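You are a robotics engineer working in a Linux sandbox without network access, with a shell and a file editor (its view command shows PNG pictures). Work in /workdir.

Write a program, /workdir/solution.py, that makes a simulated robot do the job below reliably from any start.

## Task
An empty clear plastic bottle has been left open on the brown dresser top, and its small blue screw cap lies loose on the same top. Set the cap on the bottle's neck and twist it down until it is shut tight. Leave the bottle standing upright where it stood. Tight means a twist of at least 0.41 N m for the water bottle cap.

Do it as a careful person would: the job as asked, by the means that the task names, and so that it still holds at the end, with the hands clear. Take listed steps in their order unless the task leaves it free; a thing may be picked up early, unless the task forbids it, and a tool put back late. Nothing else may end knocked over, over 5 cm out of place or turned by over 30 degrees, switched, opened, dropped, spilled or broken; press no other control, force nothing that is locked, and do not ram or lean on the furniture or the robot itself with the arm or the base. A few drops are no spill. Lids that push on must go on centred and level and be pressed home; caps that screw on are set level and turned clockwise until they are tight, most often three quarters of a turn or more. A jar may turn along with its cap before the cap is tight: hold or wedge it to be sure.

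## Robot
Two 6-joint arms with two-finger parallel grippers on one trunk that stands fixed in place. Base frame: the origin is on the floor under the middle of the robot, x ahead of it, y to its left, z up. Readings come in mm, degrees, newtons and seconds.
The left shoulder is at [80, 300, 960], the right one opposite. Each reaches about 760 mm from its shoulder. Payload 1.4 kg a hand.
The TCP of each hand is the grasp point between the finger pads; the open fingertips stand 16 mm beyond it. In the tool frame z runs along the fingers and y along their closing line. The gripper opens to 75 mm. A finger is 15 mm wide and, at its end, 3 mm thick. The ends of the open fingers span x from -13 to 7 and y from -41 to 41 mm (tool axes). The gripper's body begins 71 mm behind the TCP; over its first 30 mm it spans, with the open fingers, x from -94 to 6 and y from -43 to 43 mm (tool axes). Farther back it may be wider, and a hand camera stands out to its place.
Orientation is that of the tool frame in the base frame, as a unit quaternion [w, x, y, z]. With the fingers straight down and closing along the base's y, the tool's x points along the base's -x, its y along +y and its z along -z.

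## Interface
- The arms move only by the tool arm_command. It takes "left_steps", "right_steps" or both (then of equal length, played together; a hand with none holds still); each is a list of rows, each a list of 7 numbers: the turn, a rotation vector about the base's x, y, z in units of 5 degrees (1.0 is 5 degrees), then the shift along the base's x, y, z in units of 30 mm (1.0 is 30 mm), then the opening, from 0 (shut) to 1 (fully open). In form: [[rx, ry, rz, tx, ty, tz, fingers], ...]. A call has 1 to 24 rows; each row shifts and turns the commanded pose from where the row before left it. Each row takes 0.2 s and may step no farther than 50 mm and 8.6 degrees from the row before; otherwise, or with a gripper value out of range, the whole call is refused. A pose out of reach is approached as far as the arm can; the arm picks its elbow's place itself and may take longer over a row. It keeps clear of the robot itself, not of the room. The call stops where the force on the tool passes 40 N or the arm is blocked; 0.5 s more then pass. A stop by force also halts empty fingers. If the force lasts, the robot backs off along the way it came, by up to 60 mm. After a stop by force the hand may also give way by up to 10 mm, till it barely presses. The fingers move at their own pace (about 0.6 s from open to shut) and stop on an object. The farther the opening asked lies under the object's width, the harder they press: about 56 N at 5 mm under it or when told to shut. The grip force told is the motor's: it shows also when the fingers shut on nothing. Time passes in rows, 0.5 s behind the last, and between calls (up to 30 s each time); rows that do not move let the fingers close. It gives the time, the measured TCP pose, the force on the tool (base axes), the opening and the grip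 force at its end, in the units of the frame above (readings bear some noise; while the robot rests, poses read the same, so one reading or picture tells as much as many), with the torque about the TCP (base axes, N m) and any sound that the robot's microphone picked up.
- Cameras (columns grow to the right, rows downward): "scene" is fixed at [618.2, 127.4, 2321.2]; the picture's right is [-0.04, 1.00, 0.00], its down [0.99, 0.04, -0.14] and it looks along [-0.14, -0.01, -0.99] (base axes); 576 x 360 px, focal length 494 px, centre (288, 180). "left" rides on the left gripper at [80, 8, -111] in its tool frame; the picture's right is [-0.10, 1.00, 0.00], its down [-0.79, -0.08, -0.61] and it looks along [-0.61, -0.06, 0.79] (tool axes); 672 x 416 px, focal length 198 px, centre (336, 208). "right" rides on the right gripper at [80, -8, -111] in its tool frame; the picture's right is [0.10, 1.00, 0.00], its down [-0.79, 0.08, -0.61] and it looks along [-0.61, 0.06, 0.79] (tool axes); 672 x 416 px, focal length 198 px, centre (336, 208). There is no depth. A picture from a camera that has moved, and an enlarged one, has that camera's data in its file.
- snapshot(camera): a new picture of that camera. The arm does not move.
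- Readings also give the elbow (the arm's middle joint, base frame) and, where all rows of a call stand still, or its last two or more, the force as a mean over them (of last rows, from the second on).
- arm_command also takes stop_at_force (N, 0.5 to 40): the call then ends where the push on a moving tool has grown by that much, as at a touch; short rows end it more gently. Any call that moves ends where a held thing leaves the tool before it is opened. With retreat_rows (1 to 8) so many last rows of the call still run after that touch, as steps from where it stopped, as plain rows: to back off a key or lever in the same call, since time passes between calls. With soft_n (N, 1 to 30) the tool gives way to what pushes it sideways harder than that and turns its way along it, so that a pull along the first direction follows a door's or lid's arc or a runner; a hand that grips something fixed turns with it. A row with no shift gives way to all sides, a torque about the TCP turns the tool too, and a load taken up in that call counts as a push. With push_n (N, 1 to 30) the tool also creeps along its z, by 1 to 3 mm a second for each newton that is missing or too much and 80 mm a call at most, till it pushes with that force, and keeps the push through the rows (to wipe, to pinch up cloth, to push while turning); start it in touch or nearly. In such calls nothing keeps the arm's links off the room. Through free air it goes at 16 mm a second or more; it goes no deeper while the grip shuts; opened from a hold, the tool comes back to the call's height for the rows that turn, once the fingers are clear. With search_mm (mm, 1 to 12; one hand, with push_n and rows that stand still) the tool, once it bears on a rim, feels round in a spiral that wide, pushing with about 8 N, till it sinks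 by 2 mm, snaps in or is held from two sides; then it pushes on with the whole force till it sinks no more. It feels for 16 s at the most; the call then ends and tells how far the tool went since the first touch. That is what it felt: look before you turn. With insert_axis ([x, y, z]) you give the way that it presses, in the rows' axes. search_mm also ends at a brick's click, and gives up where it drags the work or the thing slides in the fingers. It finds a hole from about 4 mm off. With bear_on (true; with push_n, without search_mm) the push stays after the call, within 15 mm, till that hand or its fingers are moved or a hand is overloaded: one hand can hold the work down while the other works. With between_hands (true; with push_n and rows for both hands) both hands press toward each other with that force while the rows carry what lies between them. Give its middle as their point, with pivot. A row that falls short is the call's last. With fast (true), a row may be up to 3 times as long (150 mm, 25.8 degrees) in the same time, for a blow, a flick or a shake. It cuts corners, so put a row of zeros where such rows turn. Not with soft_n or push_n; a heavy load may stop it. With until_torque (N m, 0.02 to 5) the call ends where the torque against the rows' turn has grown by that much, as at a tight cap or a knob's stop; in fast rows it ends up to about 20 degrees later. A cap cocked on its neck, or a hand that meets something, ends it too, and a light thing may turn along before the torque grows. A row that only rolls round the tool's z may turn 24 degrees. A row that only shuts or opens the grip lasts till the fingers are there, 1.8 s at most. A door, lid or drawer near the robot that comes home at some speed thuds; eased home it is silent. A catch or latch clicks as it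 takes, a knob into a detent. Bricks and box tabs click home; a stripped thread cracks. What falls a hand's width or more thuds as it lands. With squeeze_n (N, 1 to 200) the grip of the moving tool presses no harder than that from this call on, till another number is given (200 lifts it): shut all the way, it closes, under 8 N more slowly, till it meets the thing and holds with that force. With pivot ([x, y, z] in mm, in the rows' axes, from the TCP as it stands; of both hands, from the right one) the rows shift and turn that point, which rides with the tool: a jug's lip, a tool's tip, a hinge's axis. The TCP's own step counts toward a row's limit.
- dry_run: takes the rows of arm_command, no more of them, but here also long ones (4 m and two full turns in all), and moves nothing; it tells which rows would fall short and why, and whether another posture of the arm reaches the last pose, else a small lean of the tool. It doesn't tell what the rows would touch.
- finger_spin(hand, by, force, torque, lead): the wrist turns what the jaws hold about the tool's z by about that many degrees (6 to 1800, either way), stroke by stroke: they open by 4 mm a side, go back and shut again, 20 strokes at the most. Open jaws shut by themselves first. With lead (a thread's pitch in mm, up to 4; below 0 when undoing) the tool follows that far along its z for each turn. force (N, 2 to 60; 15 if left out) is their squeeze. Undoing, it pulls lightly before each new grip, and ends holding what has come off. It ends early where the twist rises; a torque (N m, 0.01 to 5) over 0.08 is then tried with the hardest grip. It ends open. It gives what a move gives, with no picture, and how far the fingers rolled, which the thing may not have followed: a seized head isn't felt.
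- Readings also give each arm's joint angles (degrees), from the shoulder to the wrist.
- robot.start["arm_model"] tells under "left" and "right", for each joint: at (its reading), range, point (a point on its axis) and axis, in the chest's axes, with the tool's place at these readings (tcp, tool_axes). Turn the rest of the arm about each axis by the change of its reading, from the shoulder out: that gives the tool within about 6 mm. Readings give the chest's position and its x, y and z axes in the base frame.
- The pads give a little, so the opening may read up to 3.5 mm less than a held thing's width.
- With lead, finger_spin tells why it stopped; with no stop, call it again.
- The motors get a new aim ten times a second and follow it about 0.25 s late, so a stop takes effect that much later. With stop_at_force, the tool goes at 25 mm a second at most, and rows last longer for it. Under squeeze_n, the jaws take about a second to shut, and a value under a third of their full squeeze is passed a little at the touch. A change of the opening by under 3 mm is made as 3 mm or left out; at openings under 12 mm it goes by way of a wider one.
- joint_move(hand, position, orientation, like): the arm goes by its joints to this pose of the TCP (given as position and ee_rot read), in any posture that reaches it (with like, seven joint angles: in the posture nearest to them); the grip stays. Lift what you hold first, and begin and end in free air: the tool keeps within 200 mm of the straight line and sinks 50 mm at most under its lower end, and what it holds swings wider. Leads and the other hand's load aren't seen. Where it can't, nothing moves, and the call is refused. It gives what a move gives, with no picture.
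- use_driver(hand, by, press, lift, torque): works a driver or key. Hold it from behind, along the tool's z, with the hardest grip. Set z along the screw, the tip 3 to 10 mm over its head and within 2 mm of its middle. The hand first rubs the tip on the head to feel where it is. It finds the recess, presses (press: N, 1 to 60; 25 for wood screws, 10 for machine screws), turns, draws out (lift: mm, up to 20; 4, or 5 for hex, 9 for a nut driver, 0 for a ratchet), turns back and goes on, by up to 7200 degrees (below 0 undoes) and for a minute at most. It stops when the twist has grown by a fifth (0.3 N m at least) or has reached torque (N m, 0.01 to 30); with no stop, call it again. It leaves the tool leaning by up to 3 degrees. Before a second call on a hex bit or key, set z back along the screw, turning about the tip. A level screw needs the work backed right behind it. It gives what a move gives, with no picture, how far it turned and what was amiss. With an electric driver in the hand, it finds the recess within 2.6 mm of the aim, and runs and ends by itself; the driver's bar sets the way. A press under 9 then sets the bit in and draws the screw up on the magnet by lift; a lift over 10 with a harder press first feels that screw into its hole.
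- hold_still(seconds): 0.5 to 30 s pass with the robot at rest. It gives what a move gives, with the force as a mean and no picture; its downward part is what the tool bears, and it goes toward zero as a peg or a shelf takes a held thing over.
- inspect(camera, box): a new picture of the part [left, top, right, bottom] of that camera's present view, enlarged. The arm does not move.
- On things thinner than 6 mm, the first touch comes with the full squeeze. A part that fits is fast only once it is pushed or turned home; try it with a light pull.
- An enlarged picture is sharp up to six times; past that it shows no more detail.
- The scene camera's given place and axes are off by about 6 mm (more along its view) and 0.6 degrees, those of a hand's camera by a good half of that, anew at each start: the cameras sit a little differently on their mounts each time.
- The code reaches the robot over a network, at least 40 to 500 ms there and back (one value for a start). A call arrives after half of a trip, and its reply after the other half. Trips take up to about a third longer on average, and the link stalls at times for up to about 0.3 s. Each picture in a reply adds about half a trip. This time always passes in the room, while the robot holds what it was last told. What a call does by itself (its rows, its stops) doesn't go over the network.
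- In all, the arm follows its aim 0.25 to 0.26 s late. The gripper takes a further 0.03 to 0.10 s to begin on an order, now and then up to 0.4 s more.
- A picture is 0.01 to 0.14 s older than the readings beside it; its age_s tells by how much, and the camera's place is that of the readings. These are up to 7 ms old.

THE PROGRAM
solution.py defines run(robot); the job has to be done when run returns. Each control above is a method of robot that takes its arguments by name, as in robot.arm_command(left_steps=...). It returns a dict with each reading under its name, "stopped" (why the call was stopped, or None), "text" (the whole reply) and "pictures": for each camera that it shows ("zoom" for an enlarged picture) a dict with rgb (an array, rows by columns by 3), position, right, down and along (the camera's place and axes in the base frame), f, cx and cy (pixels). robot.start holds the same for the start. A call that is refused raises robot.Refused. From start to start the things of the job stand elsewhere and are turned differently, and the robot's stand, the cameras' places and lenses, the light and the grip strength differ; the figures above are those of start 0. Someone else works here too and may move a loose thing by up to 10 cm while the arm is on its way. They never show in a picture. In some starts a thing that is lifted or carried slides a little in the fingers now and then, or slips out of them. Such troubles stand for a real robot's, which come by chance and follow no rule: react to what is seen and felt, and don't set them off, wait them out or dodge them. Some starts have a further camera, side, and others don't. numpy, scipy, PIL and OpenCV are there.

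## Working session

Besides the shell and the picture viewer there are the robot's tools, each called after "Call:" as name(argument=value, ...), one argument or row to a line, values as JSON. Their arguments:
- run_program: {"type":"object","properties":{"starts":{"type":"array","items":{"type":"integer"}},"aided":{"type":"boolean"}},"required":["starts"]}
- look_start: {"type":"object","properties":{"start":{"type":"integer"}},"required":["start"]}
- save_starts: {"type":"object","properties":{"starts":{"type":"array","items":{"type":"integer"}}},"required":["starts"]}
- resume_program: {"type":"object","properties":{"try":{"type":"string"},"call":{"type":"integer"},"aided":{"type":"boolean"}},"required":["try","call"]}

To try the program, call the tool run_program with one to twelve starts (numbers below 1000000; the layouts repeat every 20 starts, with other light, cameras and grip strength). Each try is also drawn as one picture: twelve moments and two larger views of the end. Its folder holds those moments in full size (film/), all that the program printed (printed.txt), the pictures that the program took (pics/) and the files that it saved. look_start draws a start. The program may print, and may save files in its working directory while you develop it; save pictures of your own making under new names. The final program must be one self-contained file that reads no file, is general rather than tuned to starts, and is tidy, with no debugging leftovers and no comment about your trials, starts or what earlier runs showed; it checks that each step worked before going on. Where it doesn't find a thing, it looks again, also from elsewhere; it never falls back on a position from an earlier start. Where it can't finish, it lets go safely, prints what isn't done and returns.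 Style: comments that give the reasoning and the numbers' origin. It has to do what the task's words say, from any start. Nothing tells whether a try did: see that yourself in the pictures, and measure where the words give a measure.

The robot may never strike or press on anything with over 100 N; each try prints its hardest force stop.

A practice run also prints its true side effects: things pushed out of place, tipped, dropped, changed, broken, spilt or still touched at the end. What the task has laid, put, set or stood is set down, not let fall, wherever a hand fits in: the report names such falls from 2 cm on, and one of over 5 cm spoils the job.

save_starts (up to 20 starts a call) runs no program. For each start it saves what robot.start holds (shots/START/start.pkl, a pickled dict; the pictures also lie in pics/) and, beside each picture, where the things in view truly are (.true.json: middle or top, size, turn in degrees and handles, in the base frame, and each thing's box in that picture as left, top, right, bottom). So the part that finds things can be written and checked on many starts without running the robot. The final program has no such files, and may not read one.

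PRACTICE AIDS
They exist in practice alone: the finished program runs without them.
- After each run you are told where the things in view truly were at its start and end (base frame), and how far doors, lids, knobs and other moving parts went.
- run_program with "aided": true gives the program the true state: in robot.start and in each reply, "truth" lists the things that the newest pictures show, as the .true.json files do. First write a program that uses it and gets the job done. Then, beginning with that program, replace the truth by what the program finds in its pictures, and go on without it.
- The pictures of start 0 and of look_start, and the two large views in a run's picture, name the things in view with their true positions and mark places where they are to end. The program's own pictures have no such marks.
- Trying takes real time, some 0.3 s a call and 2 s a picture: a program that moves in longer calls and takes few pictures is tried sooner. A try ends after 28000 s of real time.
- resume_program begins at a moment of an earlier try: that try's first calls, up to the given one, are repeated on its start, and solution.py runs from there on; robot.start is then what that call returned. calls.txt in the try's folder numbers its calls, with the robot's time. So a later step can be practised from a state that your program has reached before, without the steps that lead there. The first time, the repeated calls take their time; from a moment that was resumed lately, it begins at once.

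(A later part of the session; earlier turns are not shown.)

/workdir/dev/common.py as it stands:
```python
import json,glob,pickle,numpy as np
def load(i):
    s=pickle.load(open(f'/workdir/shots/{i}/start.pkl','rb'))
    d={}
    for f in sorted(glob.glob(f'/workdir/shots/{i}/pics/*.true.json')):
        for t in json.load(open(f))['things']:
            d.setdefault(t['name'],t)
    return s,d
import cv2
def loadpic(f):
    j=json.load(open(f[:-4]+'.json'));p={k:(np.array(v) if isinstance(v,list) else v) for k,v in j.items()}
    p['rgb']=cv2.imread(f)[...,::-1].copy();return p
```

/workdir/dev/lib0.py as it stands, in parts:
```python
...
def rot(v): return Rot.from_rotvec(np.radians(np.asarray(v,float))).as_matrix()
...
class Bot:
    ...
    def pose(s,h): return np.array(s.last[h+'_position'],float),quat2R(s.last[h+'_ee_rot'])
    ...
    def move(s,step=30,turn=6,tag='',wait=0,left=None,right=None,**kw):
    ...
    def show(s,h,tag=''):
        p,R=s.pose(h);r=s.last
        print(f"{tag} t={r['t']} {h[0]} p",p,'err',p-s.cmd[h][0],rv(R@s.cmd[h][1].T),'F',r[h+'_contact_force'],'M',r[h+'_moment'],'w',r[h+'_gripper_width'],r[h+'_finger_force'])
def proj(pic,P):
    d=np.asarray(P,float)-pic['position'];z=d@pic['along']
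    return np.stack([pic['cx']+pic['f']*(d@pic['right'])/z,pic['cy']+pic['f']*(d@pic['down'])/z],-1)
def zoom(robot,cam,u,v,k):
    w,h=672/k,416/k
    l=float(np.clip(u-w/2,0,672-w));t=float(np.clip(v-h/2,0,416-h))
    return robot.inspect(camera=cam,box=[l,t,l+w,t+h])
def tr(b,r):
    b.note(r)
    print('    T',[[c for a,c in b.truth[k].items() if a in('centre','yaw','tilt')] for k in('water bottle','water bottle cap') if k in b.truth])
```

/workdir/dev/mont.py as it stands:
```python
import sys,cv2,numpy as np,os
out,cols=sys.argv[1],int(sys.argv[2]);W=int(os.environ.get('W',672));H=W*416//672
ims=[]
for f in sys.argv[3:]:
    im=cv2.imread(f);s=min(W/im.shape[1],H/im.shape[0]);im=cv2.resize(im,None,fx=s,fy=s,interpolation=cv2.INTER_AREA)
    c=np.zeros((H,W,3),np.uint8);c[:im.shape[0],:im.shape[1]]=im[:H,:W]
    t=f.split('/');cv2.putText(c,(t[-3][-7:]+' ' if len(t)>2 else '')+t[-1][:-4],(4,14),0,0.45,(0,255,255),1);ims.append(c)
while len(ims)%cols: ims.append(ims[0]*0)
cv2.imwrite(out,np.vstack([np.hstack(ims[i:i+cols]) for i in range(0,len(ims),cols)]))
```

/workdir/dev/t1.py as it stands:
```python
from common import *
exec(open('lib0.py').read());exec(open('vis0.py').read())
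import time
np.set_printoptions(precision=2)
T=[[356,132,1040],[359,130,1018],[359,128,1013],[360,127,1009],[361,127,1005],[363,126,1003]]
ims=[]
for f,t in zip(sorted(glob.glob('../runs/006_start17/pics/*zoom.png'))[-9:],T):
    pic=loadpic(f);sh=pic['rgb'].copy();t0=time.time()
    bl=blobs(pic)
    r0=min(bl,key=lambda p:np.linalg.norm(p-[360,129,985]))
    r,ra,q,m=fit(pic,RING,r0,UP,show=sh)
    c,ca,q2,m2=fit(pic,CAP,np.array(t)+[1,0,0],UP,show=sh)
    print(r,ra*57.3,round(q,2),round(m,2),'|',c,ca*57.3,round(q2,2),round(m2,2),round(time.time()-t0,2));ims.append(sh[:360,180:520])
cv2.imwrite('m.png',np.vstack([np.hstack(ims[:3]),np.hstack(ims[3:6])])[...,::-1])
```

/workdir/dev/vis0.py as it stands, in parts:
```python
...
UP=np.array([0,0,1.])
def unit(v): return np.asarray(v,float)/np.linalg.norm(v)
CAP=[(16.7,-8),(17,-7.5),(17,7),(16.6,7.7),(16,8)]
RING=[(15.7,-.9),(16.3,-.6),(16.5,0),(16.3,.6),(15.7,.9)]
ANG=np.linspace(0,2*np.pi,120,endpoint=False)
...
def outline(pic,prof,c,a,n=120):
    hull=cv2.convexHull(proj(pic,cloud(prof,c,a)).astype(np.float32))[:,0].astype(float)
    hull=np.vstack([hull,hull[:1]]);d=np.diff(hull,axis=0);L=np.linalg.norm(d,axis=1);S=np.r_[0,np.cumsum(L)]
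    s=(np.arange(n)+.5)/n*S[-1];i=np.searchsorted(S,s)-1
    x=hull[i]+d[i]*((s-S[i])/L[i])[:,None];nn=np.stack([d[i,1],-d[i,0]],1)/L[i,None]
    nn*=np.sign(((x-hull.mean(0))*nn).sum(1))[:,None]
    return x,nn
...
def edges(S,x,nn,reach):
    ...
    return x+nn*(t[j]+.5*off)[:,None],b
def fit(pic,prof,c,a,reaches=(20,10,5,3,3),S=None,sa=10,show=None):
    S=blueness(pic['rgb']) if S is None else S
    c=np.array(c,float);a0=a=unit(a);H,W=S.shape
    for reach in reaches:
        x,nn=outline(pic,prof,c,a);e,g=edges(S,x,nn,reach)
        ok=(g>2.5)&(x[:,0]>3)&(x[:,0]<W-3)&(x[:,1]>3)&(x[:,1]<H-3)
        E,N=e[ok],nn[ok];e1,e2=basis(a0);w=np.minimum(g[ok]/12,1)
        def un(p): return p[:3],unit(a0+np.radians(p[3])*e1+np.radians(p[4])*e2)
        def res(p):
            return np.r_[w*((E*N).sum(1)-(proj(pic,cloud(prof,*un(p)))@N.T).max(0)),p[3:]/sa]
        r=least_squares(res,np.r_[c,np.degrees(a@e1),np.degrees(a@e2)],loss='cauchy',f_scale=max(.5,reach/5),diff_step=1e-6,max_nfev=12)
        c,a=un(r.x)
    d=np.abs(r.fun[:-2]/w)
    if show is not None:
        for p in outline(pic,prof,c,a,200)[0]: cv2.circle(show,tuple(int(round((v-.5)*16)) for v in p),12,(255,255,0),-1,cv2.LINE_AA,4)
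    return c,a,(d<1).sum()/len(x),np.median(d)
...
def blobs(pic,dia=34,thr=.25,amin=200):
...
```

View /workdir/dev/m.png

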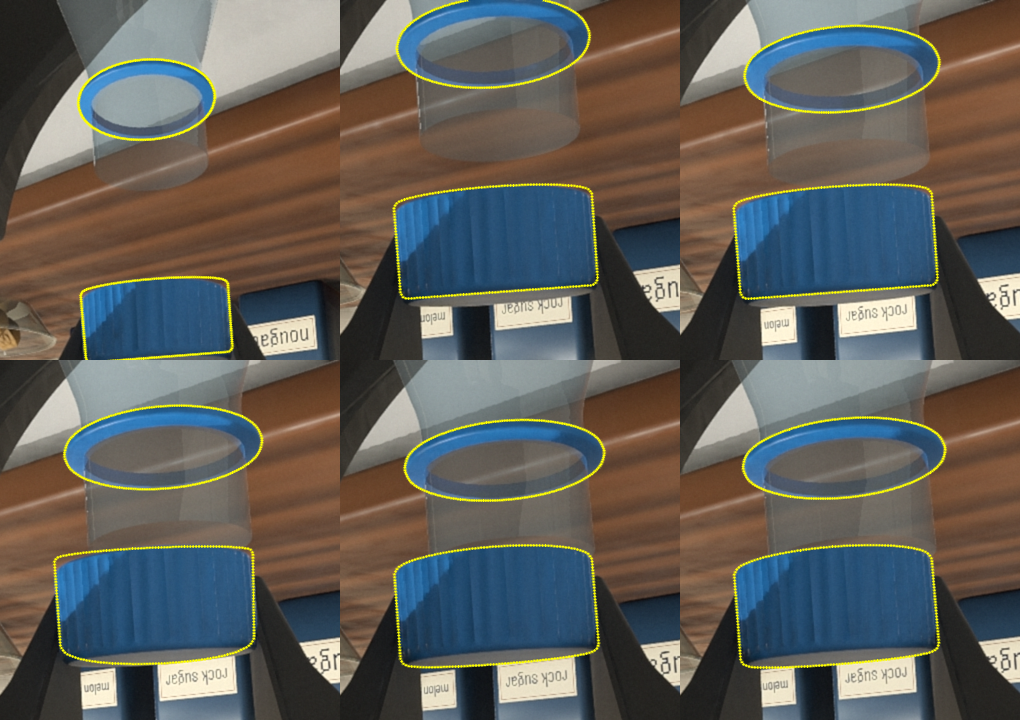

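```bash
cd /workdir/dev; python3 - <<'E'
s=open('vis0.py').read()
s=s.replace("RING=[(15.7,-.9),(16.3,-.6),(16.5,0),(16.3,.6),(15.7,.9)]","RING=[(16.3,-.9),(16.9,-.6),(17.1,0),(16.9,.6),(16.3,.9)]")
s=s.replace("sa=10,show=None","sa=10,show=None,notop=False")
s=s.replace("x,nn=outline(pic,prof,c,a);e,g=edges(S,x,nn,reach)","x,nn=outline(pic,prof,c,a)\n        if notop:\n            up=unit(proj(pic,c+a)-proj(pic,c));k=(nn@up<.3)&((x-proj(pic,c))@up<(proj(pic,c+5*a)-proj(pic,c))@up);x,nn=x[k],nn[k]\n        e,g=edges(S,x,nn,reach)")
open('vis0.py','w').write(s)
E
sed -i 's/UP,show=sh)\n    print/X/; s/+\[1,0,0\],UP,show=sh/+[1,0,0],UP,show=sh,notop=True/' t1.py; python3 t1.py
cat > e5.py <<'E'
def run(robot):
    b=Bot(robot)
    b.grip={'left':0,'right':0}
    st={}
    def meas():
        r=zoom(robot,'left',336,172,4);tr(b,r);pic=r['pictures']['zoom'];p,R=b.pose('left')
        if not st:
            st['r']=min(blobs(pic),key=lambda p:np.linalg.norm(p-[360,129,985]));st['c']=R.T@np.array([-1,0,-8.]);st['ra']=UP;st['ca']=R.T@UP
        r,ra,q,m=fit(pic,RING,st['r'],st['ra'])
        c,ca,q2,m2=fit(pic,CAP,p+R@st['c'],R@st['ca'],notop=True)
        st.update(r=r,ra=ra,c=R.T@(c-p),ca=R.T@ca)
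        d=(c-8*ca)-(r+16*ra);h=d@ra;lat=d-h*ra
        print('   h %.1f'%h,'lat',lat,'tilt',(ca-ra)*57.3,'q %.2f %.2f'%(q,q2),st['c'])
        return h,lat,ra,ca,c
    def rel(d,R=None,**kw): return b.move(left=(b.cmd['left'][0]+np.array(d,float),R),**kw)
    rel([4,-3,-18],tag='dn',step=8)
    for goal in (6,3,3,1,-2,-5,-8,-11):
        h,lat,ra,ca,c=meas()
        dR=rot(np.degrees(np.cross(ca,ra))*(goal>2))
        rel(-lat+np.clip(goal-h,-5,5)*ra,dR@b.cmd['left'][1],tag='dn',step=2,wait=1)
    meas();b.show('right')
    b.move(left=(None,None,.7),wait=3,tag='open')
    meas()
E
cat lib0.py vis0.py e5.py > ../solution.py
```

```text
[364.98 131.16 979.21] [ 1.44 -1.43 57.26] 1.0 0.14 | [ 359.63  132.91 1038.95] [ 0.39 -1.01 57.29] 0.96 0.15 0.12
[364.29 131.41 979.96] [ 1.52 -0.88 57.27] 0.78 0.09 | [ 362.84  130.02 1017.56] [ 3.35 -1.6  57.18] 0.97 0.13 0.1
[364.12 131.24 980.18] [ 1.46 -0.86 57.27] 1.0 0.11 | [ 362.93  128.28 1012.24] [ 3.49 -1.68 57.17] 0.97 0.1 0.1
[364.43 132.28 980.45] [ 1.33 -0.79 57.28] 0.99 0.11 | [ 364.43  128.64 1008.57] [ 3.27 -1.58 57.18] 0.97 0.12 0.11
[364.52 132.33 978.66] [ 1.53 -0.51 57.28] 0.98 0.11 | [ 365.24  128.16 1004.06] [ 3.02 -1.48 57.2 ] 0.97 0.13 0.12
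[365.07 132.26 976.59] [ 1.75 -0.13 57.27] 0.98 0.12 | [ 367.17  127.26 1001.68] [ 2.46 -1.26 57.23] 0.97 0.12 0.11
```

Call:
resume_program(
  try="005_start17",
  call=23,
  aided=true,
)

```text
start 17: the program ran to its end; ended at 48 s after 20 calls; force stops 0; side effects: water bottle was pushed out of place; water bottle is still touched; picture: runs/007_start17/film.png
truly, at the start (base frame, mm): water bottle middle [669.0, -40.0, 1033.0], turned -83.0 degrees; walnut middle [575.0, -267.0, 938.0], turned 110.0 degrees; walnut middle [592.0, -297.0, 942.0], turned 42.0 degrees; walnut middle [595.0, -226.0, 939.0], turned 123.0 degrees; nut bowl middle [624.0, -260.0, 940.0], turned -180.0 degrees; water bottle cap middle [620.0, 220.0, 930.0], turned -180.0 degrees; walnut middle [631.0, -264.0, 941.0], turned 25.0 degrees; walnut middle [633.0, -226.0, 941.0], turned -21.0 degrees; walnut middle [643.0, -295.0, 939.0], turned 60.0 degrees; walnut middle [665.0, -244.0, 942.0], turned -129.0 degrees; dresser top drawer middle [663.0, 170.0, 785.0], slid to 0.0 (shut 0.0, open 300.0); pomegranate middle [660.0, -459.0, 957.0], turned -175.0 degrees; pomegranate middle [606.0, -522.0, 953.0], turned 114.0 degrees; pomegranate bowl middle [644.0, -530.0, 948.0], turned -180.0 degrees; sideboard left door middle [520.0, -248.0, 515.0], turned to 0.0 degrees (shut 0.0, open 95.0); pomegranate middle [630.0, -613.0, 963.0], turned -76.0 degrees
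truly, at the end (base frame, mm): water bottle middle [358.0, 129.0, 880.0], turned -51.0 degrees; water bottle cap middle [364.0, 128.0, 993.0], turned 157.0 degrees; dresser top drawer middle [663.0, 170.0, 785.0], slid to 0.0 (shut 0.0, open 300.0); dresser third drawer middle [663.0, 170.0, 592.0], slid to 0.0 (shut 0.0, open 300.0); walnut middle [595.0, -226.0, 939.0], turned 123.0 degrees
truly, parts that move: dresser top drawer slides from 0 (shut) to 300 (open) mm: 0 at the start, 0 to 0 on the way, 0 at the end; sideboard left door turns from 0 (shut) to 95 (open) degrees: 0 at the start, 0 to 0 on the way, 0 at the end; dresser third drawer slides from 0 (shut) to 300 (open) mm: 0 at the start, 0 to 0 on the way, 0 at the end; mulberries tin lid turns from 0 (shut) to 115 (open) degrees: -0 at the start, -0 to -0 on the way, -0 at the end
0, 128.0, 1016.0], 159.0, 2]]
   h 10.9 lat [-1.5 -2.3  0. ] tilt [-0.1 -0.2 -0. ] q 1.00 0.97 [5.8 0.8 3.6]
dn t=36.2 l p [ 366.2  130.  1018.9] err [-1.6 -1.7  1. ] [0.4 0.  0.2] F [-0.7, -1.5, 1.2] M [0.07, 0.09, 0.06] w 33.0 16.9
    T [[[360.0, 129.0, 887.0], -51.0, 1], [[361.0, 130.0, 1013.0], 159.0, 2]]
   h 7.8 lat [-0.5 -0.9 -0. ] tilt [ 0.2 -0.3 -0. ] q 1.00 0.99 [6.2 0.8 4.1]
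dn t=37.8 l p [ 366.3  131.3 1012.7] err [-1.8 -1.4 -0.4] [ 0.5  0.4 -0.1] F [-0.1, -1.7, 1.4] M [0.0, 0.06, 0.08] w 33.0 16.7
    T [[[360.0, 129.0, 887.0], -51.0, 1], [[361.0, 131.0, 1007.0], 159.0, 2]]
   h 1.4 lat [ 0.4  0.2 -0. ] tilt [ 0.4 -0.2 -0. ] q 0.99 0.97 [5.7 1.1 3.8]
dn t=38.9 l p [ 366.   131.4 1012.2] err [-1.7 -1.1 -0.5] [ 0.6  0.5 -0.1] F [0.6, -0.9, 1.7] M [0.02, 0.03, 0.01] w 33.0 17.2
    T [[[360.0, 129.0, 887.0], -51.0, 1], [[361.0, 131.0, 1006.0], 159.0, 2]]
   h 0.8 lat [ 0.3  0.3 -0. ] tilt [ 0.4 -0.3 -0. ] q 0.98 0.97 [5.7 1.1 3.8]
dn t=40.3 l p [ 367.2  130.7 1011.2] err [-0.1 -1.6  1.2] [ 0.4  0.2 -0.1] F [0.5, -1.7, 2.8] M [0.06, 0.04, 0.08] w 33.0 17.1
    T [[[359.0, 129.0, 886.0], -51.0, 1], [[362.0, 131.0, 1005.0], 159.0, 2]]
   h 0.8 lat [ 1.4 -0.5 -0. ] tilt [ 0.1 -0.1 -0. ] q 0.96 0.97 [6.  1.  3.7]
dn t=41.9 l p [ 368.3  129.6 1008.1] err [ 2.5 -3.3  3.1] [-0.  -0.7 -0.1] F [1.5, -2.3, 2.3] M [0.05, 0.07, -0.01] w 33.0 16.4
    T [[[359.0, 129.0, 882.0], -51.0, 2], [[363.0, 130.0, 1002.0], 159.0, 1]]
   h 1.3 lat [ 2.7 -1.7 -0.1] tilt [-0.8  0.4  0. ] q 0.71 1.00 [6.  0.8 4.1]
dn t=43.6 l p [ 368.1  129.8 1006.3] err [ 5.1 -4.9  6.2] [-0.4 -1.4 -0.2] F [2.4, -1.1, 3.7] M [0.04, 0.01, 0.02] w 33.0 16.9
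    T [[[359.0, 128.0, 881.0], -51.0, 2], [[363.0, 130.0, 1000.0], 159.0, 1]]
   h 1.4 lat [ 2.8 -1.8 -0.1] tilt [-1.5  0.8  0. ] q 0.58 1.00 [6.  0.9 3.9]
dn t=45.5 l p [ 367.6  130.5 1004.5] err [ 7.6 -6.1  9.3] [-0.8 -2.1 -0. ] F [2.2, -2.0, 3.4] M [-0.01, -0.04, -0.01] w 33.0 17.2
    T [[[358.0, 128.0, 879.0], -51.0, 2], [[363.0, 130.0, 999.0], 159.0, 1]]
   h 1.1 lat [ 3.5 -2.3 -0.1] tilt [-2.2  1.1  0. ] q 0.50 0.97 [5.9 1.  3.9]
 t=45.5 r p [369.  138.9 889.2] err [-1.2 -0.6 -7.8] [-1.3  0.9  0.1] F [-0.6, -1.2, 1.7] M [0.03, -0.02, -0.04] w 54.1 15.6
open t=47.4 l p [362.6 133.1 997.7] err [ 2.6 -3.5  2.5] [-0.2 -0.7 -0.3] F [0.8, -1.6, 1.5] M [-0.01, -0.06, 0.05] w 52.9 0.0
    T [[[358.0, 129.0, 880.0], -51.0, 2], [[364.0, 128.0, 993.0], 157.0, 40]]
   h -7.5 lat [ 4.2 -3.4 -0.2] tilt [-0.8 -1.7 -0. ] q 0.63 0.30 [0.9 0.  9.6]
```

```bash
cd /workdir/runs/007*; pwd; head -c 1200 printed.txt; W=400 python3 /workdir/dev/mont.py /workdir/dev/m.png 3 $(ls pics/*zoom.png | tail -6)
```

```text
/workdir/runs/007_start17
dn t=33.0 l p [ 363.9  128.3 1028.1] err [-0.6  0.   0.2] [ 0.  -0.  -0.1] F [1.4, 0.7, 2.8] M [0.04, 0.08, 0.0] w 33.0 17.4
    T [[[360.0, 129.0, 887.0], -51.0, 1], [[359.0, 129.0, 1022.0], 159.0, 0]]
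   h 17.0 lat [-2. -1.  0.] tilt [-1.1  0.1  0. ] q 1.00 1.00 [5.9 0.9 4.2]
dn t=34.6 l p [ 365.4  128.4 1021.8] err [-1.  -0.9 -1.1] [ 0.2 -0.1 -0.1] F [-2.0, 0.7, -0.3] M [0.01, -0.03, 0.05] w 33.0 17.1
    T [[[360.0, 129.0, 887.0], -51.0, 1], [[360.0, 128.0, 1016.0], 159.0, 2]]
   h 10.9 lat [-1.5 -2.3  0. ] tilt [-0.1 -0.2 -0. ] q 1.00 0.97 [5.8 0.8 3.6]
dn t=36.2 l p [ 366.2  130.  1018.9] err [-1.6 -1.7  1. ] [0.4 0.  0.2] F [-0.7, -1.5, 1.2] M [0.07, 0.09, 0.06] w 33.0 16.9
    T [[[360.0, 129.0, 887.0], -51.0, 1], [[361.0, 130.0, 1013.0], 159.0, 2]]
   h 7.8 lat [-0.5 -0.9 -0. ] tilt [ 0.2 -0.3 -0. ] q 1.00 0.99 [6.2 0.8 4.1]
dn t=37.8 l p [ 366.3  131.3 1012.7] err [-1.8 -1.4 -0.4] [ 0.5  0.4 -0.1] F [-0.1, -1.7, 1.4] M [0.0, 0.06, 0.08] w 33.0 16.7
    T [[[360.0, 129.0, 887.0], -51.0, 1], [[361.0, 131.0, 1007.0], 159.0, 2]]
   h 1.4 lat [ 0.4  0.2 -0. ] tilt [ 0.4 -0.2 -0. ] q 0.99 0.97 [5.7 1.1 3.8]
dn t=38.9 l p [ 366.   131.4 1012.2] err [-1.7 -1.1 -0.5] [ 0.6  0.5 -0
```

View /workdir/dev/m.png

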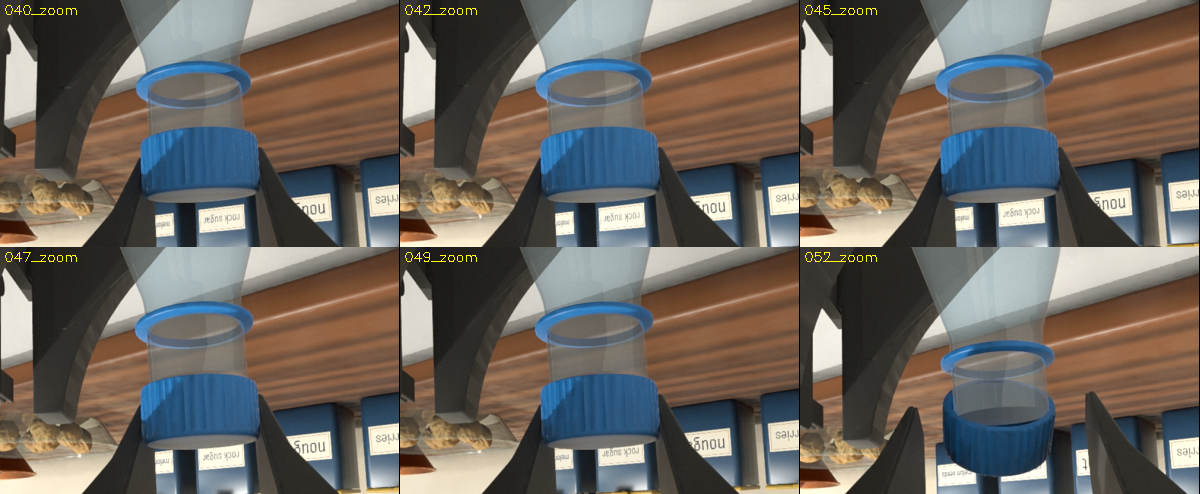

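```bash
cd /workdir/dev; cat > e6.py <<'E'
def run(robot):
    b=Bot(robot)
    b.grip={'left':0,'right':0}
    st={}
    def meas():
        r=zoom(robot,'left',336,172,4);tr(b,r);pic=r['pictures']['zoom'];p,R=b.pose('left')
        if not st:
            st['r']=min(blobs(pic),key=lambda p:np.linalg.norm(p-[360,129,985]));st['c']=R.T@np.array([-1,0,-8.]);st['ra']=UP;st['ca']=R.T@UP
        r,ra,q,m=fit(pic,RING,st['r'],st['ra'])
        c,ca,q2,m2=fit(pic,CAP,p+R@st['c'],R@st['ca'],notop=True)
        st.update(r=r,ra=ra,c=R.T@(c-p),ca=R.T@ca)
        d=(c-8*ca)-(r+17*ra);h=d@ra;lat=d-h*ra
        dd=unit(R[:,2]-ra*(R[:,2]@ra));F=np.array([dd,np.cross(ra,dd)])
        print('   h %.1f'%h,'lat',F@lat,'tilt',F@(ca-ra)*57.3,'q %.2f %.2f'%(q,q2),st['c'])
        return h,lat,ra,ca,c,dd
    def rel(d,R=None,**kw): return b.move(left=(b.cmd['left'][0]+np.array(d,float),R),**kw)
    def turn(dR,c): 
        p=b.pose('left')[0];return (dR-np.eye(3))@(p-c)
    rel([4,-3,-18],tag='dn',step=8)
    for goal in (7,4,-4):
        h,lat,ra,ca,c,dd=meas()
        dR=rot(np.degrees(np.cross(ca,unit(ra-dd*np.tan(np.radians(12)))))*(goal>2))
        rel(-lat-3*dd+(goal-h)*ra+turn(dR,c-8*ca),dR@b.cmd['left'][1],tag='dn',step=2,turn=3,wait=1)
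    for k in range(2):
        h,lat,ra,ca,c,dd=meas()
        rel(3*dd-2*ra,tag='hook',step=1)
    for k in range(2):
        h,lat,ra,ca,c,dd=meas()
        dR=rot(np.degrees(np.cross(ca,ra))*(.5 if k==0 else 1))
        rel(-4*ra-dd*1.5+turn(dR,c),dR@b.cmd['left'][1],tag='level',step=1,turn=2)
    meas();b.show('right')
    b.move(left=(None,None,.7),wait=3,tag='open')
    meas()
E
cat lib0.py vis0.py e6.py > ../solution.py
```

```text
(no output)
```

Call:
resume_program(
  try="005_start17",
  call=23,
  aided=true,
)

```text
start 17: the program ran to its end; ended at 64 s after 21 calls; force stops 0; side effects: water bottle was pushed out of place; water bottle is still touched; water bottle/cap is still touched; picture: runs/008_start17/film.png
truly, at the start (base frame, mm): water bottle middle [669.0, -40.0, 1033.0], turned -83.0 degrees; walnut middle [575.0, -267.0, 938.0], turned 110.0 degrees; walnut middle [592.0, -297.0, 942.0], turned 42.0 degrees; walnut middle [595.0, -226.0, 939.0], turned 123.0 degrees; nut bowl middle [624.0, -260.0, 940.0], turned -180.0 degrees; water bottle cap middle [620.0, 220.0, 930.0], turned -180.0 degrees; walnut middle [631.0, -264.0, 941.0], turned 25.0 degrees; walnut middle [633.0, -226.0, 941.0], turned -21.0 degrees; walnut middle [643.0, -295.0, 939.0], turned 60.0 degrees; walnut middle [665.0, -244.0, 942.0], turned -129.0 degrees; dresser top drawer middle [663.0, 170.0, 785.0], slid to 0.0 (shut 0.0, open 300.0); pomegranate middle [660.0, -459.0, 957.0], turned -175.0 degrees; pomegranate middle [606.0, -522.0, 953.0], turned 114.0 degrees; pomegranate bowl middle [644.0, -530.0, 948.0], turned -180.0 degrees; sideboard left door middle [520.0, -248.0, 515.0], turned to 0.0 degrees (shut 0.0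, open 95.0); pomegranate middle [630.0, -613.0, 963.0], turned -76.0 degrees
truly, at the end (base frame, mm): water bottle middle [352.0, 124.0, 868.0], turned -53.0 degrees; water bottle cap middle [377.0, 139.0, 974.0], turned 155.0 degrees; dresser top drawer middle [663.0, 170.0, 785.0], slid to 0.0 (shut 0.0, open 300.0); walnut middle [595.0, -226.0, 939.0], turned 123.0 degrees; walnut middle [633.0, -226.0, 941.0], turned -21.0 degrees; mulberries tin middle [814.0, 120.0, 972.0], turned -90.0 degrees; nougat tin middle [814.0, 10.0, 972.0], turned -90.0 degrees; mulberries tin lid middle [813.0, 120.0, 1025.0], turned to -0.0 degrees (shut 0.0, open 115.0); nougat tin lid middle [813.0, 10.0, 1025.0], turned to -0.0 degrees (shut 0.0, open 115.0); walnut middle [575.0, -267.0, 938.0], turned 110.0 degrees; nut bowl middle [624.0, -260.0, 940.0], turned -180.0 degrees; walnut middle [665.0, -244.0, 942.0], turned -129.0 degrees; walnut middle [631.0, -264.0, 941.0], turned 25.0 degrees; raisins tin middle [814.0, 230.0, 972.0], turned -90.0 degrees; rock sugar tin middle [814.0, -100.0, 972.0], turned -90.0 degrees; raisins tin lid middle [813.0, 230.0, 1025.0], turned to -0.0 degrees (shut 0.0, open 115.0)
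truly, parts that move: dresser top drawer slides from 0 (shut) to 300 (open) mm: 0 at the start, 0 to 0 on the way, 0 at the end; sideboard left door turns from 0 (shut) to 95 (open) degrees: 0 at the start, 0 to 0 on the way, 0 at the end; dresser third drawer slides from 0 (shut) to 300 (open) mm: 0 at the start, 0 to 0 on the way, 0 at the end; mulberries tin lid turns from 0 (shut) to 115 (open) degrees: -0 at the start, -0 to -0 on the way, -0 at the end; nougat tin lid turns from 0 (shut) to 115 (open) degrees: -0 at the start, -0 to -0 on the way, -0 at the end; raisins tin lid turns from 0 (shut) to 115 (open) degrees: -0 at the start, -0 to -0 on the way, -0 at the end
4] err [-1.8 -2.8 -2.4] [ 0.5  0.8 -0.3] F [1.5, -2.8, 1.2] M [0.03, 0.1, 0.03] w 32.8 16.6
    T [[[360.0, 129.0, 887.0], -51.0, 1], [[352.0, 133.0, 1011.0], 157.0, 10]]
   h 23.6 lat [-144.4    2.7] tilt [-11.9  -0.1] q 0.56 0.89 [6.4 0.8 3.5]
dn t=54.5 l p [451.3  76.8 963.8] err [-28.8  10.4 -23.9] [ 3.4  8.2 -0.4] F [-14.3, 7.3, 3.1] M [-0.21, 0.14, 0.07] w 32.8 17.8
    T [[[401.0, 80.0, 857.0], -71.0, 21], [[441.0, 80.0, 960.0], 140.0, 21]]
   h -22.6 lat [-55.4  -4.8] tilt [-4.2  0.9] q 0.11 0.24 [ 9.5  0.  -2.8]
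hook t=56.6 l p [453.1  75.7 962.5] err [-29.6  10.7 -23.1] [ 3.5  8.3 -0.3] F [-13.9, 7.8, 2.9] M [-0.18, 0.15, 0.02] w 32.8 17.1
    T [[[402.0, 79.0, 857.0], -71.0, 22], [[443.0, 79.0, 959.0], 139.0, 22]]
   h -16.4 lat [-154.   -12.1] tilt [-4.1  0.8] q 0.07 0.26 [ 9.5 -0.  -3.8]
hook t=58.2 l p [455.7  74.6 960.1] err [-29.5  11.1 -23.4] [ 3.6  8.4 -0.2] F [-13.6, 7.4, 3.9] M [-0.18, 0.13, 0.07] w 32.8 17.9
    T [[[402.0, 77.0, 855.0], -72.0, 22], [[445.0, 79.0, 957.0], 138.0, 22]]
   h -2.8 lat [-332.   -24.8] tilt [-3.9  0.8] q 0.11 0.32 [ 8.4  0.1 -2.7]
level t=60.0 l p [456.6  74.6 959.1] err [-27.3  10.4 -20.2] [2.9 7.7 0.1] F [-11.2, 6.8, 4.9] M [-0.22, 0.13, 0.07] w 32.8 17.6
    T [[[402.0, 77.0, 855.0], -72.0, 23], [[445.0, 79.0, 956.0], 136.0, 23]]
   h 54.3 lat [-860.4  -59.5] tilt [-6.5  1.4] q 0.13 0.34 [ 8.6 -0.2 -4.7]
level t=62.1 l p [456.4  75.2 958.2] err [-26.4  10.4 -16.1] [1.9 7.3 0.7] F [-13.0, 7.8, 1.0] M [-0.43, 0.01, 0.1] w 32.8 17.6
    T [[[402.0, 78.0, 855.0], -72.0, 23], [[445.0, 80.0, 957.0], 136.0, 23]]
   h -35.1 lat [38.1  1.9] tilt [-0.9  0.7] q 0.10 0.19 [ 9.1 -0.6 -5. ]
 t=62.1 r p [418.   90.2 865.4] err [ 47.8 -49.3 -31.6] [ -2.5   6.  -15.1] F [8.5, -5.6, -2.4] M [0.64, 0.89, -0.37] w 57.5 24.1
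open t=64.0 l p [476.9  64.4 970. ] err [-5.9 -0.4 -4.3] [ 0.2  2.4 -0.1] F [-3.3, 2.0, -1.1] M [0.01, 0.18, 0.06] w 52.9 0.0
    T [[[352.0, 124.0, 868.0], -53.0, 16], [[377.0, 139.0, 974.0], 155.0, 16]]
  return _methods._mean(a, axis=axis, dtype=dtype,
  ret = ret.dtype.type(ret / rcount)
   h -23.9 lat [58.8  1.7] tilt [-5.9 -0.1] q 0.02 0.00 [ 9.1 -0.6 -5. ]
```

```bash
cd /workdir/runs/008*; pwd; head -c 700 printed.txt; W=400 python3 /workdir/dev/mont.py /workdir/dev/m.png 3 $(ls pics/*zoom.png | tail -6)
```

```text
/workdir/runs/008_start17
dn t=33.0 l p [ 363.6  128.1 1028.1] err [-0.9 -0.2  0.2] [ 0.  -0.  -0.1] F [0.5, 1.6, 2.6] M [0.05, 0.09, -0.02] w 32.8 17.2
    T [[[360.0, 129.0, 887.0], -51.0, 1], [[359.0, 129.0, 1022.0], 158.0, 3]]
   h 16.3 lat [-2.2 -2.2] tilt [1.  0.4] q 1.00 0.97 [6.1 0.9 3.7]
dn t=35.3 l p [ 361.   130.7 1016. ] err [-0.7 -1.7 -2.7] [ 0.3  1.  -0.2] F [1.3, -0.7, 0.9] M [0.0, 0.03, 0.04] w 32.8 16.8
    T [[[360.0, 129.0, 887.0], -51.0, 1], [[356.0, 130.0, 1010.0], 157.0, 6]]
   h 2.9 lat [ 0.9 -2.9] tilt [-8.   0.4] q 0.73 0.88 [6.  0.8 3.6]
dn t=37.0 l p [ 357.   134.5 1017.4] err [-1.8 -2.8 -2.4] [ 0.5  0.8 -0.3] F [1.5, -2.8, 1.2] M [0.03, 0.1, 0.03] w 32.8 16.6
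    T [[[360.0, 129.0, 887.0],
```

View /workdir/dev/m.png

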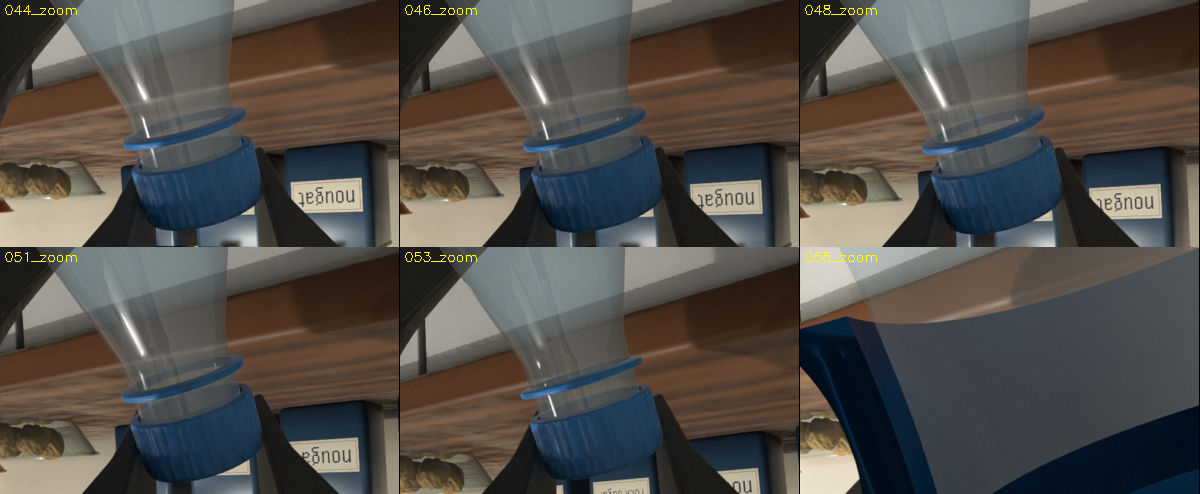

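```bash
cd /workdir/runs/008*; ls pics/*zoom.png | head -4;  W=600 python3 /workdir/dev/mont.py /workdir/dev/m.png 2 $(ls pics/*zoom.png | tail -8 | head -2)
```

```text
pics/031_zoom.png
pics/034_zoom.png
pics/036_zoom.png
pics/044_zoom.png
```

View /workdir/dev/m.png

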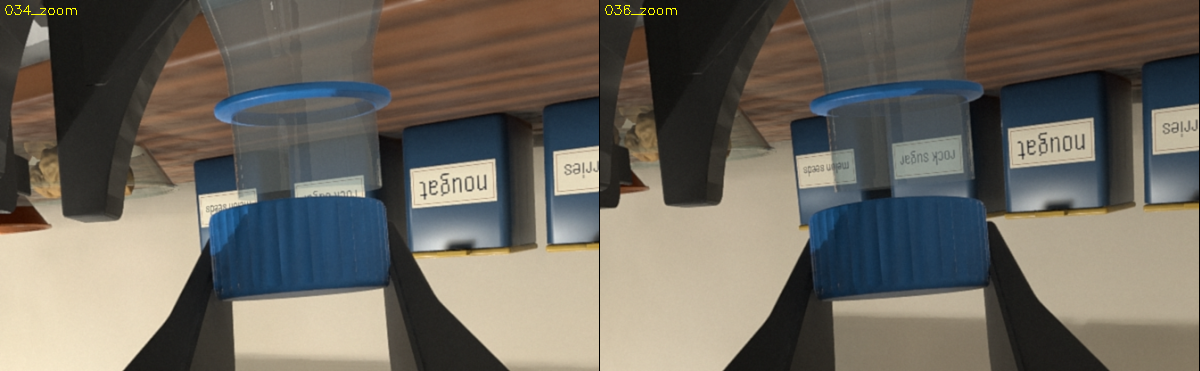

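```bash
cd /workdir/dev; python3 - <<'E'
s=open('vis0.py').read()
s=s.replace("show=None,notop=False","show=None,notop=False,nobot=False,sp=8")
s=s.replace("c=np.array(c,float);a0","c0=c=np.array(c,float);a0")
s=s.replace("k=(nn@up<.3)&((x-proj(pic,c))@up<(proj(pic,c+5*a)-proj(pic,c))@up);x,nn=x[k],nn[k]","k=(nn@up<.45)&((x-proj(pic,c))@up<(proj(pic,c+5*a)-proj(pic,c))@up);x,nn=x[k],nn[k]\n        if nobot:\n            up=unit(proj(pic,c+a)-proj(pic,c));k=nn@up>-.3;x,nn=x[k],nn[k]")
s=s.replace("p[3:]/sa]","p[3:]/sa,(p[:3]-c0)/sp]").replace("r.fun[:-2]","r.fun[:-5]")
open('vis0.py','w').write(s)
s=open('e6.py').read()
s=s.replace("st['r'],st['ra'])","st['r'],st['ra'],notop=True)")
s=s.replace("unit(ra-dd*np.tan","unit(ra+dd*np.tan").replace("-lat-3*dd+","-lat+3*dd+").replace("rel(3*dd-2*ra","rel(-4*dd-2*ra").replace("-4*ra-dd*1.5","-4*ra+dd*1")
s=s.replace("        return h,lat","        assert np.linalg.norm(lat)<15\n        return h,lat")
s=s.replace("(7,4,-4)","(9,5,4,-4)")
open('e6.py','w').write(s)
E
cat lib0.py vis0.py e6.py > ../solution.py
```

```text
(no output)
```

Call:
resume_program(
  try="005_start17",
  call=23,
  aided=true,
)

```text
start 17: the program crashed; ended at 49 s after 20 calls; force stops 0; side effects: water bottle/cap on the floor; water bottle was pushed out of place; water bottle is still touched; picture: runs/009_start17/film.png
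truly, at the start (base frame, mm): water bottle middle [669.0, -40.0, 1033.0], turned -83.0 degrees; walnut middle [575.0, -267.0, 938.0], turned 110.0 degrees; walnut middle [592.0, -297.0, 942.0], turned 42.0 degrees; walnut middle [595.0, -226.0, 939.0], turned 123.0 degrees; nut bowl middle [624.0, -260.0, 940.0], turned -180.0 degrees; water bottle cap middle [620.0, 220.0, 930.0], turned -180.0 degrees; walnut middle [631.0, -264.0, 941.0], turned 25.0 degrees; walnut middle [633.0, -226.0, 941.0], turned -21.0 degrees; walnut middle [643.0, -295.0, 939.0], turned 60.0 degrees; walnut middle [665.0, -244.0, 942.0], turned -129.0 degrees; dresser top drawer middle [663.0, 170.0, 785.0], slid to 0.0 (shut 0.0, open 300.0); pomegranate middle [660.0, -459.0, 957.0], turned -175.0 degrees; pomegranate middle [606.0, -522.0, 953.0], turned 114.0 degrees; pomegranate bowl middle [644.0, -530.0, 948.0], turned -180.0 degrees; sideboard left door middle [520.0, -248.0, 515.0], turned to 0.0 degrees (shut 0.0, open 95.0); pomegranate middle [630.0, -613.0, 963.0], turned -76.0 degrees
truly, at the end (base frame, mm): water bottle middle [358.0, 129.0, 881.0], turned -51.0 degrees; dresser top drawer middle [663.0, 170.0, 785.0], slid to -0.0 (shut 0.0, open 300.0); walnut middle [595.0, -226.0, 939.0], turned 123.0 degrees; dresser third drawer middle [663.0, 170.0, 592.0], slid to 0.0 (shut 0.0, open 300.0); walnut middle [633.0, -226.0, 941.0], turned -21.0 degrees; mulberries tin lid middle [813.0, 120.0, 1025.0], turned to -0.0 degrees (shut 0.0, open 115.0)
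truly, parts that move: dresser top drawer slides from 0 (shut) to 300 (open) mm: 0 at the start, 0 to 0 on the way, -0 at the end; sideboard left door turns from 0 (shut) to 95 (open) degrees: 0 at the start, 0 to 0 on the way, 0 at the end; dresser third drawer slides from 0 (shut) to 300 (open) mm: 0 at the start, 0 to 0 on the way, 0 at the end; mulberries tin lid turns from 0 (shut) to 115 (open) degrees: -0 at the start, -0 to -0 on the way, -0 at the end
 0.8 3.7]
dn t=37.7 l p [ 373.1  127.  1015. ] err [-0.3 -2.  -2.4] [ 0.3  0.5 -0.1] F [2.0, -1.8, 1.2] M [-0.02, 0.03, 0.02] w 33.0 16.7
    T [[[360.0, 129.0, 887.0], -51.0, 1], [[367.0, 128.0, 1009.0], 159.0, 14]]
   h 3.9 lat [4.3 0.7] tilt [12.2 -0.1] q 0.94 0.97 [5.6 1.  3.7]
dn t=39.7 l p [ 372.1  126.4 1009.3] err [ 0.5 -2.8 -0.2] [ 0.1  0.3 -0.3] F [2.9, -1.1, 2.9] M [0.0, 0.07, -0.07] w 33.0 17.2
    T [[[359.0, 129.0, 886.0], -51.0, 1], [[366.0, 128.0, 1003.0], 159.0, 14]]
   h -0.4 lat [3.3 0. ] tilt [11.9  0. ] q 1.00 0.96 [6.  0.5 3.5]
hook t=41.5 l p [ 370.8  127.  1009.2] err [ 2.7 -4.2  1.5] [-0.2 -0.2 -0.3] F [3.3, -1.7, 3.4] M [-0.03, 0.02, -0.03] w 33.0 17.0
    T [[[359.0, 130.0, 885.0], -51.0, 1], [[365.0, 128.0, 1003.0], 159.0, 14]]
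   h -0.4 lat [3.1 0. ] tilt [11.3 -0.1] q 1.00 0.97 [6.1 1.2 3.7]
hook t=43.2 l p [ 369.6  128.4 1008.6] err [ 5.  -4.9  2.7] [-0.5 -1.  -0.2] F [2.6, -2.2, 2.7] M [-0.07, -0.01, 0.01] w 33.0 16.8
    T [[[358.0, 130.0, 885.0], -51.0, 1], [[364.0, 129.0, 1003.0], 159.0, 13]]
   h -0.4 lat [2.9 0. ] tilt [10.5 -0.2] q 1.00 0.99 [5.9 1.  3.8]
level t=44.8 l p [ 368.6  129.4 1006.5] err [ 3.8 -3.8  4.4] [-0.3 -0.8 -0.1] F [4.4, -3.3, 4.2] M [0.05, 0.15, 0.04] w 33.0 16.4
    T [[[357.0, 130.0, 882.0], -51.0, 2], [[363.0, 130.0, 1000.0], 159.0, 8]]
   h 0.0 lat [ 3.1 -0.4] tilt [ 5.9 -0.8] q 1.00 0.97 [5.9 0.8 4. ]
level t=46.3 l p [ 368.4  129.8 1003.2] err [ 3.5 -3.4  4.9] [ 0.  -1.1 -0.1] F [2.1, -1.7, 3.7] M [0.09, 0.1, 0.03] w 33.0 16.5
    T [[[357.0, 129.0, 878.0], -51.0, 2], [[363.0, 130.0, 997.0], 159.0, 2]]
   h 0.9 lat [ 3.3 -0.7] tilt [-0.1 -0.4] q 0.92 0.97 [6.  0.9 4. ]
 t=46.3 r p [368.3 139.  888.1] err [-1.9 -0.5 -8.9] [-1.5  1.   0.3] F [-0.9, -1.6, 0.9] M [0.03, -0.04, -0.02] w 54.1 16.8
open t=48.6 l p [ 368.7  129.4 1003.6] err [ 3.8 -3.8  5.3] [ 0.  -1.3 -0.2] F [1.0, -0.6, 1.7] M [-0.01, 0.01, 0.01] w 52.9 0.0
    T [[[358.0, 129.0, 881.0], -51.0, 2], [[363.0, 130.0, 997.0], 159.0, 2]]
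   h -12.9 lat [28.3 -1.4] tilt [-3.4 -2.7] q 1.00 0.18 [-2.3 -0.6 28.1]
Traceback (most recent call last):
  File "solution.py", line 156, in run
    meas()
    ~~~~^^
  File "solution.py", line 137, in meas
    assert np.linalg.norm(lat)<15
           ^^^^^^^^^^^^^^^^^^^^^^
AssertionError
```

```bash
cd /workdir/runs/009*; pwd; head -c 700 printed.txt; W=400 python3 /workdir/dev/mont.py /workdir/dev/m.png 3 $(ls pics/*zoom.png | tail -6); tail -3 calls.txt
```

```text
/workdir/runs/009_start17
dn t=33.0 l p [ 363.6  128.1 1028.1] err [-0.9 -0.2  0.2] [ 0.  -0.  -0.1] F [0.5, 1.6, 2.6] M [0.05, 0.09, -0.02] w 33.0 17.4
    T [[[360.0, 129.0, 887.0], -51.0, 1], [[359.0, 129.0, 1022.0], 159.0, 0]]
   h 16.2 lat [-1.6 -2.1] tilt [-1.3 -0.4] q 1.00 1.00 [5.9 1.  4.2]
dn t=35.2 l p [ 370.4  124.9 1017.9] err [-1.9 -1.5 -2. ] [-0.1 -0.  -0.5] F [-3.5, 1.9, -2.6] M [-0.04, -0.06, 0.04] w 33.0 17.1
    T [[[360.0, 129.0, 887.0], -51.0, 1], [[364.0, 125.0, 1012.0], 159.0, 14]]
   h 6.8 lat [ 2.8 -3.2] tilt [11.3 -0.3] q 0.94 0.99 [6.  0.8 3.5]
dn t=36.6 l p [ 373.   127.6 1015.5] err [-1.1 -1.4 -2.5] [ 0.1  0.4 -0.2] F [-1.9, -0.7, -1.4] M [0.05, 0.03, 0.06] w 33.0 16.9
    T [[[360.0, 129.41 46.4 s inspect
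42 48.6 s arm_command
43 48.7 s inspect
```

View /workdir/dev/m.png

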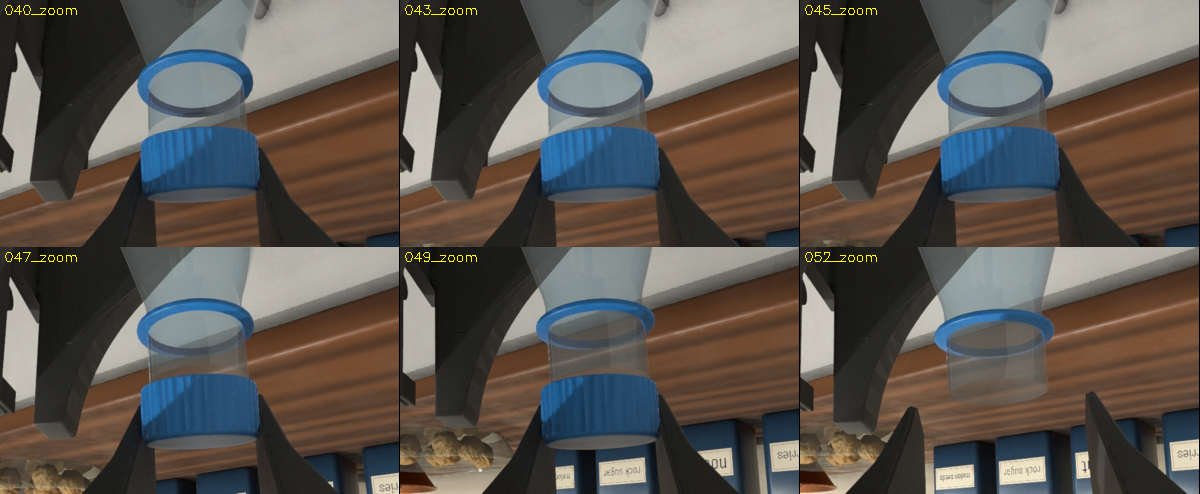

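```bash
cd /workdir/dev; python3 - <<'E'
s=open('e6.py').read()
i=s.index("    for goal in")
s=s[:i]+'''    for goal in (9,5,3):
        h,lat,ra,ca,c,dd=meas()
        dR=rot(np.degrees(np.cross(ca,unit(ra+dd*np.tan(np.radians(12)))))*(goal>2))
        rel(-lat+3*dd+(goal-h)*ra+turn(dR,c-8*ca),dR@b.cmd['left'][1],tag='dn',step=2,turn=3,wait=1)
    h,lat,ra,ca,c,dd=meas()
    rel(-(h+3)*ra-2*dd,tag='touch',step=2)
    n=0
    for k in range(5):
        h,lat,ra,ca,c,dd=meas()
        if h<-3: break
        rel(-5*dd-1.5*ra,tag='hook',step=2);n+=1
    for k in range(2):
        dR=rot(np.degrees(np.cross(ca,ra))*(.5 if k==0 else 1))
        rel(-5*ra+dd*n*2+turn(dR,c),dR@b.cmd['left'][1],tag='level',step=1,turn=2)
        h,lat,ra,ca,c,dd=meas()
    b.show('right')
    if h<-5:
        b.move(left=(None,None,.7),wait=3,tag='open')
        meas()
'''
open('e6.py','w').write(s)
E
cat lib0.py vis0.py e6.py > ../solution.py
```

```text
(no output)
```

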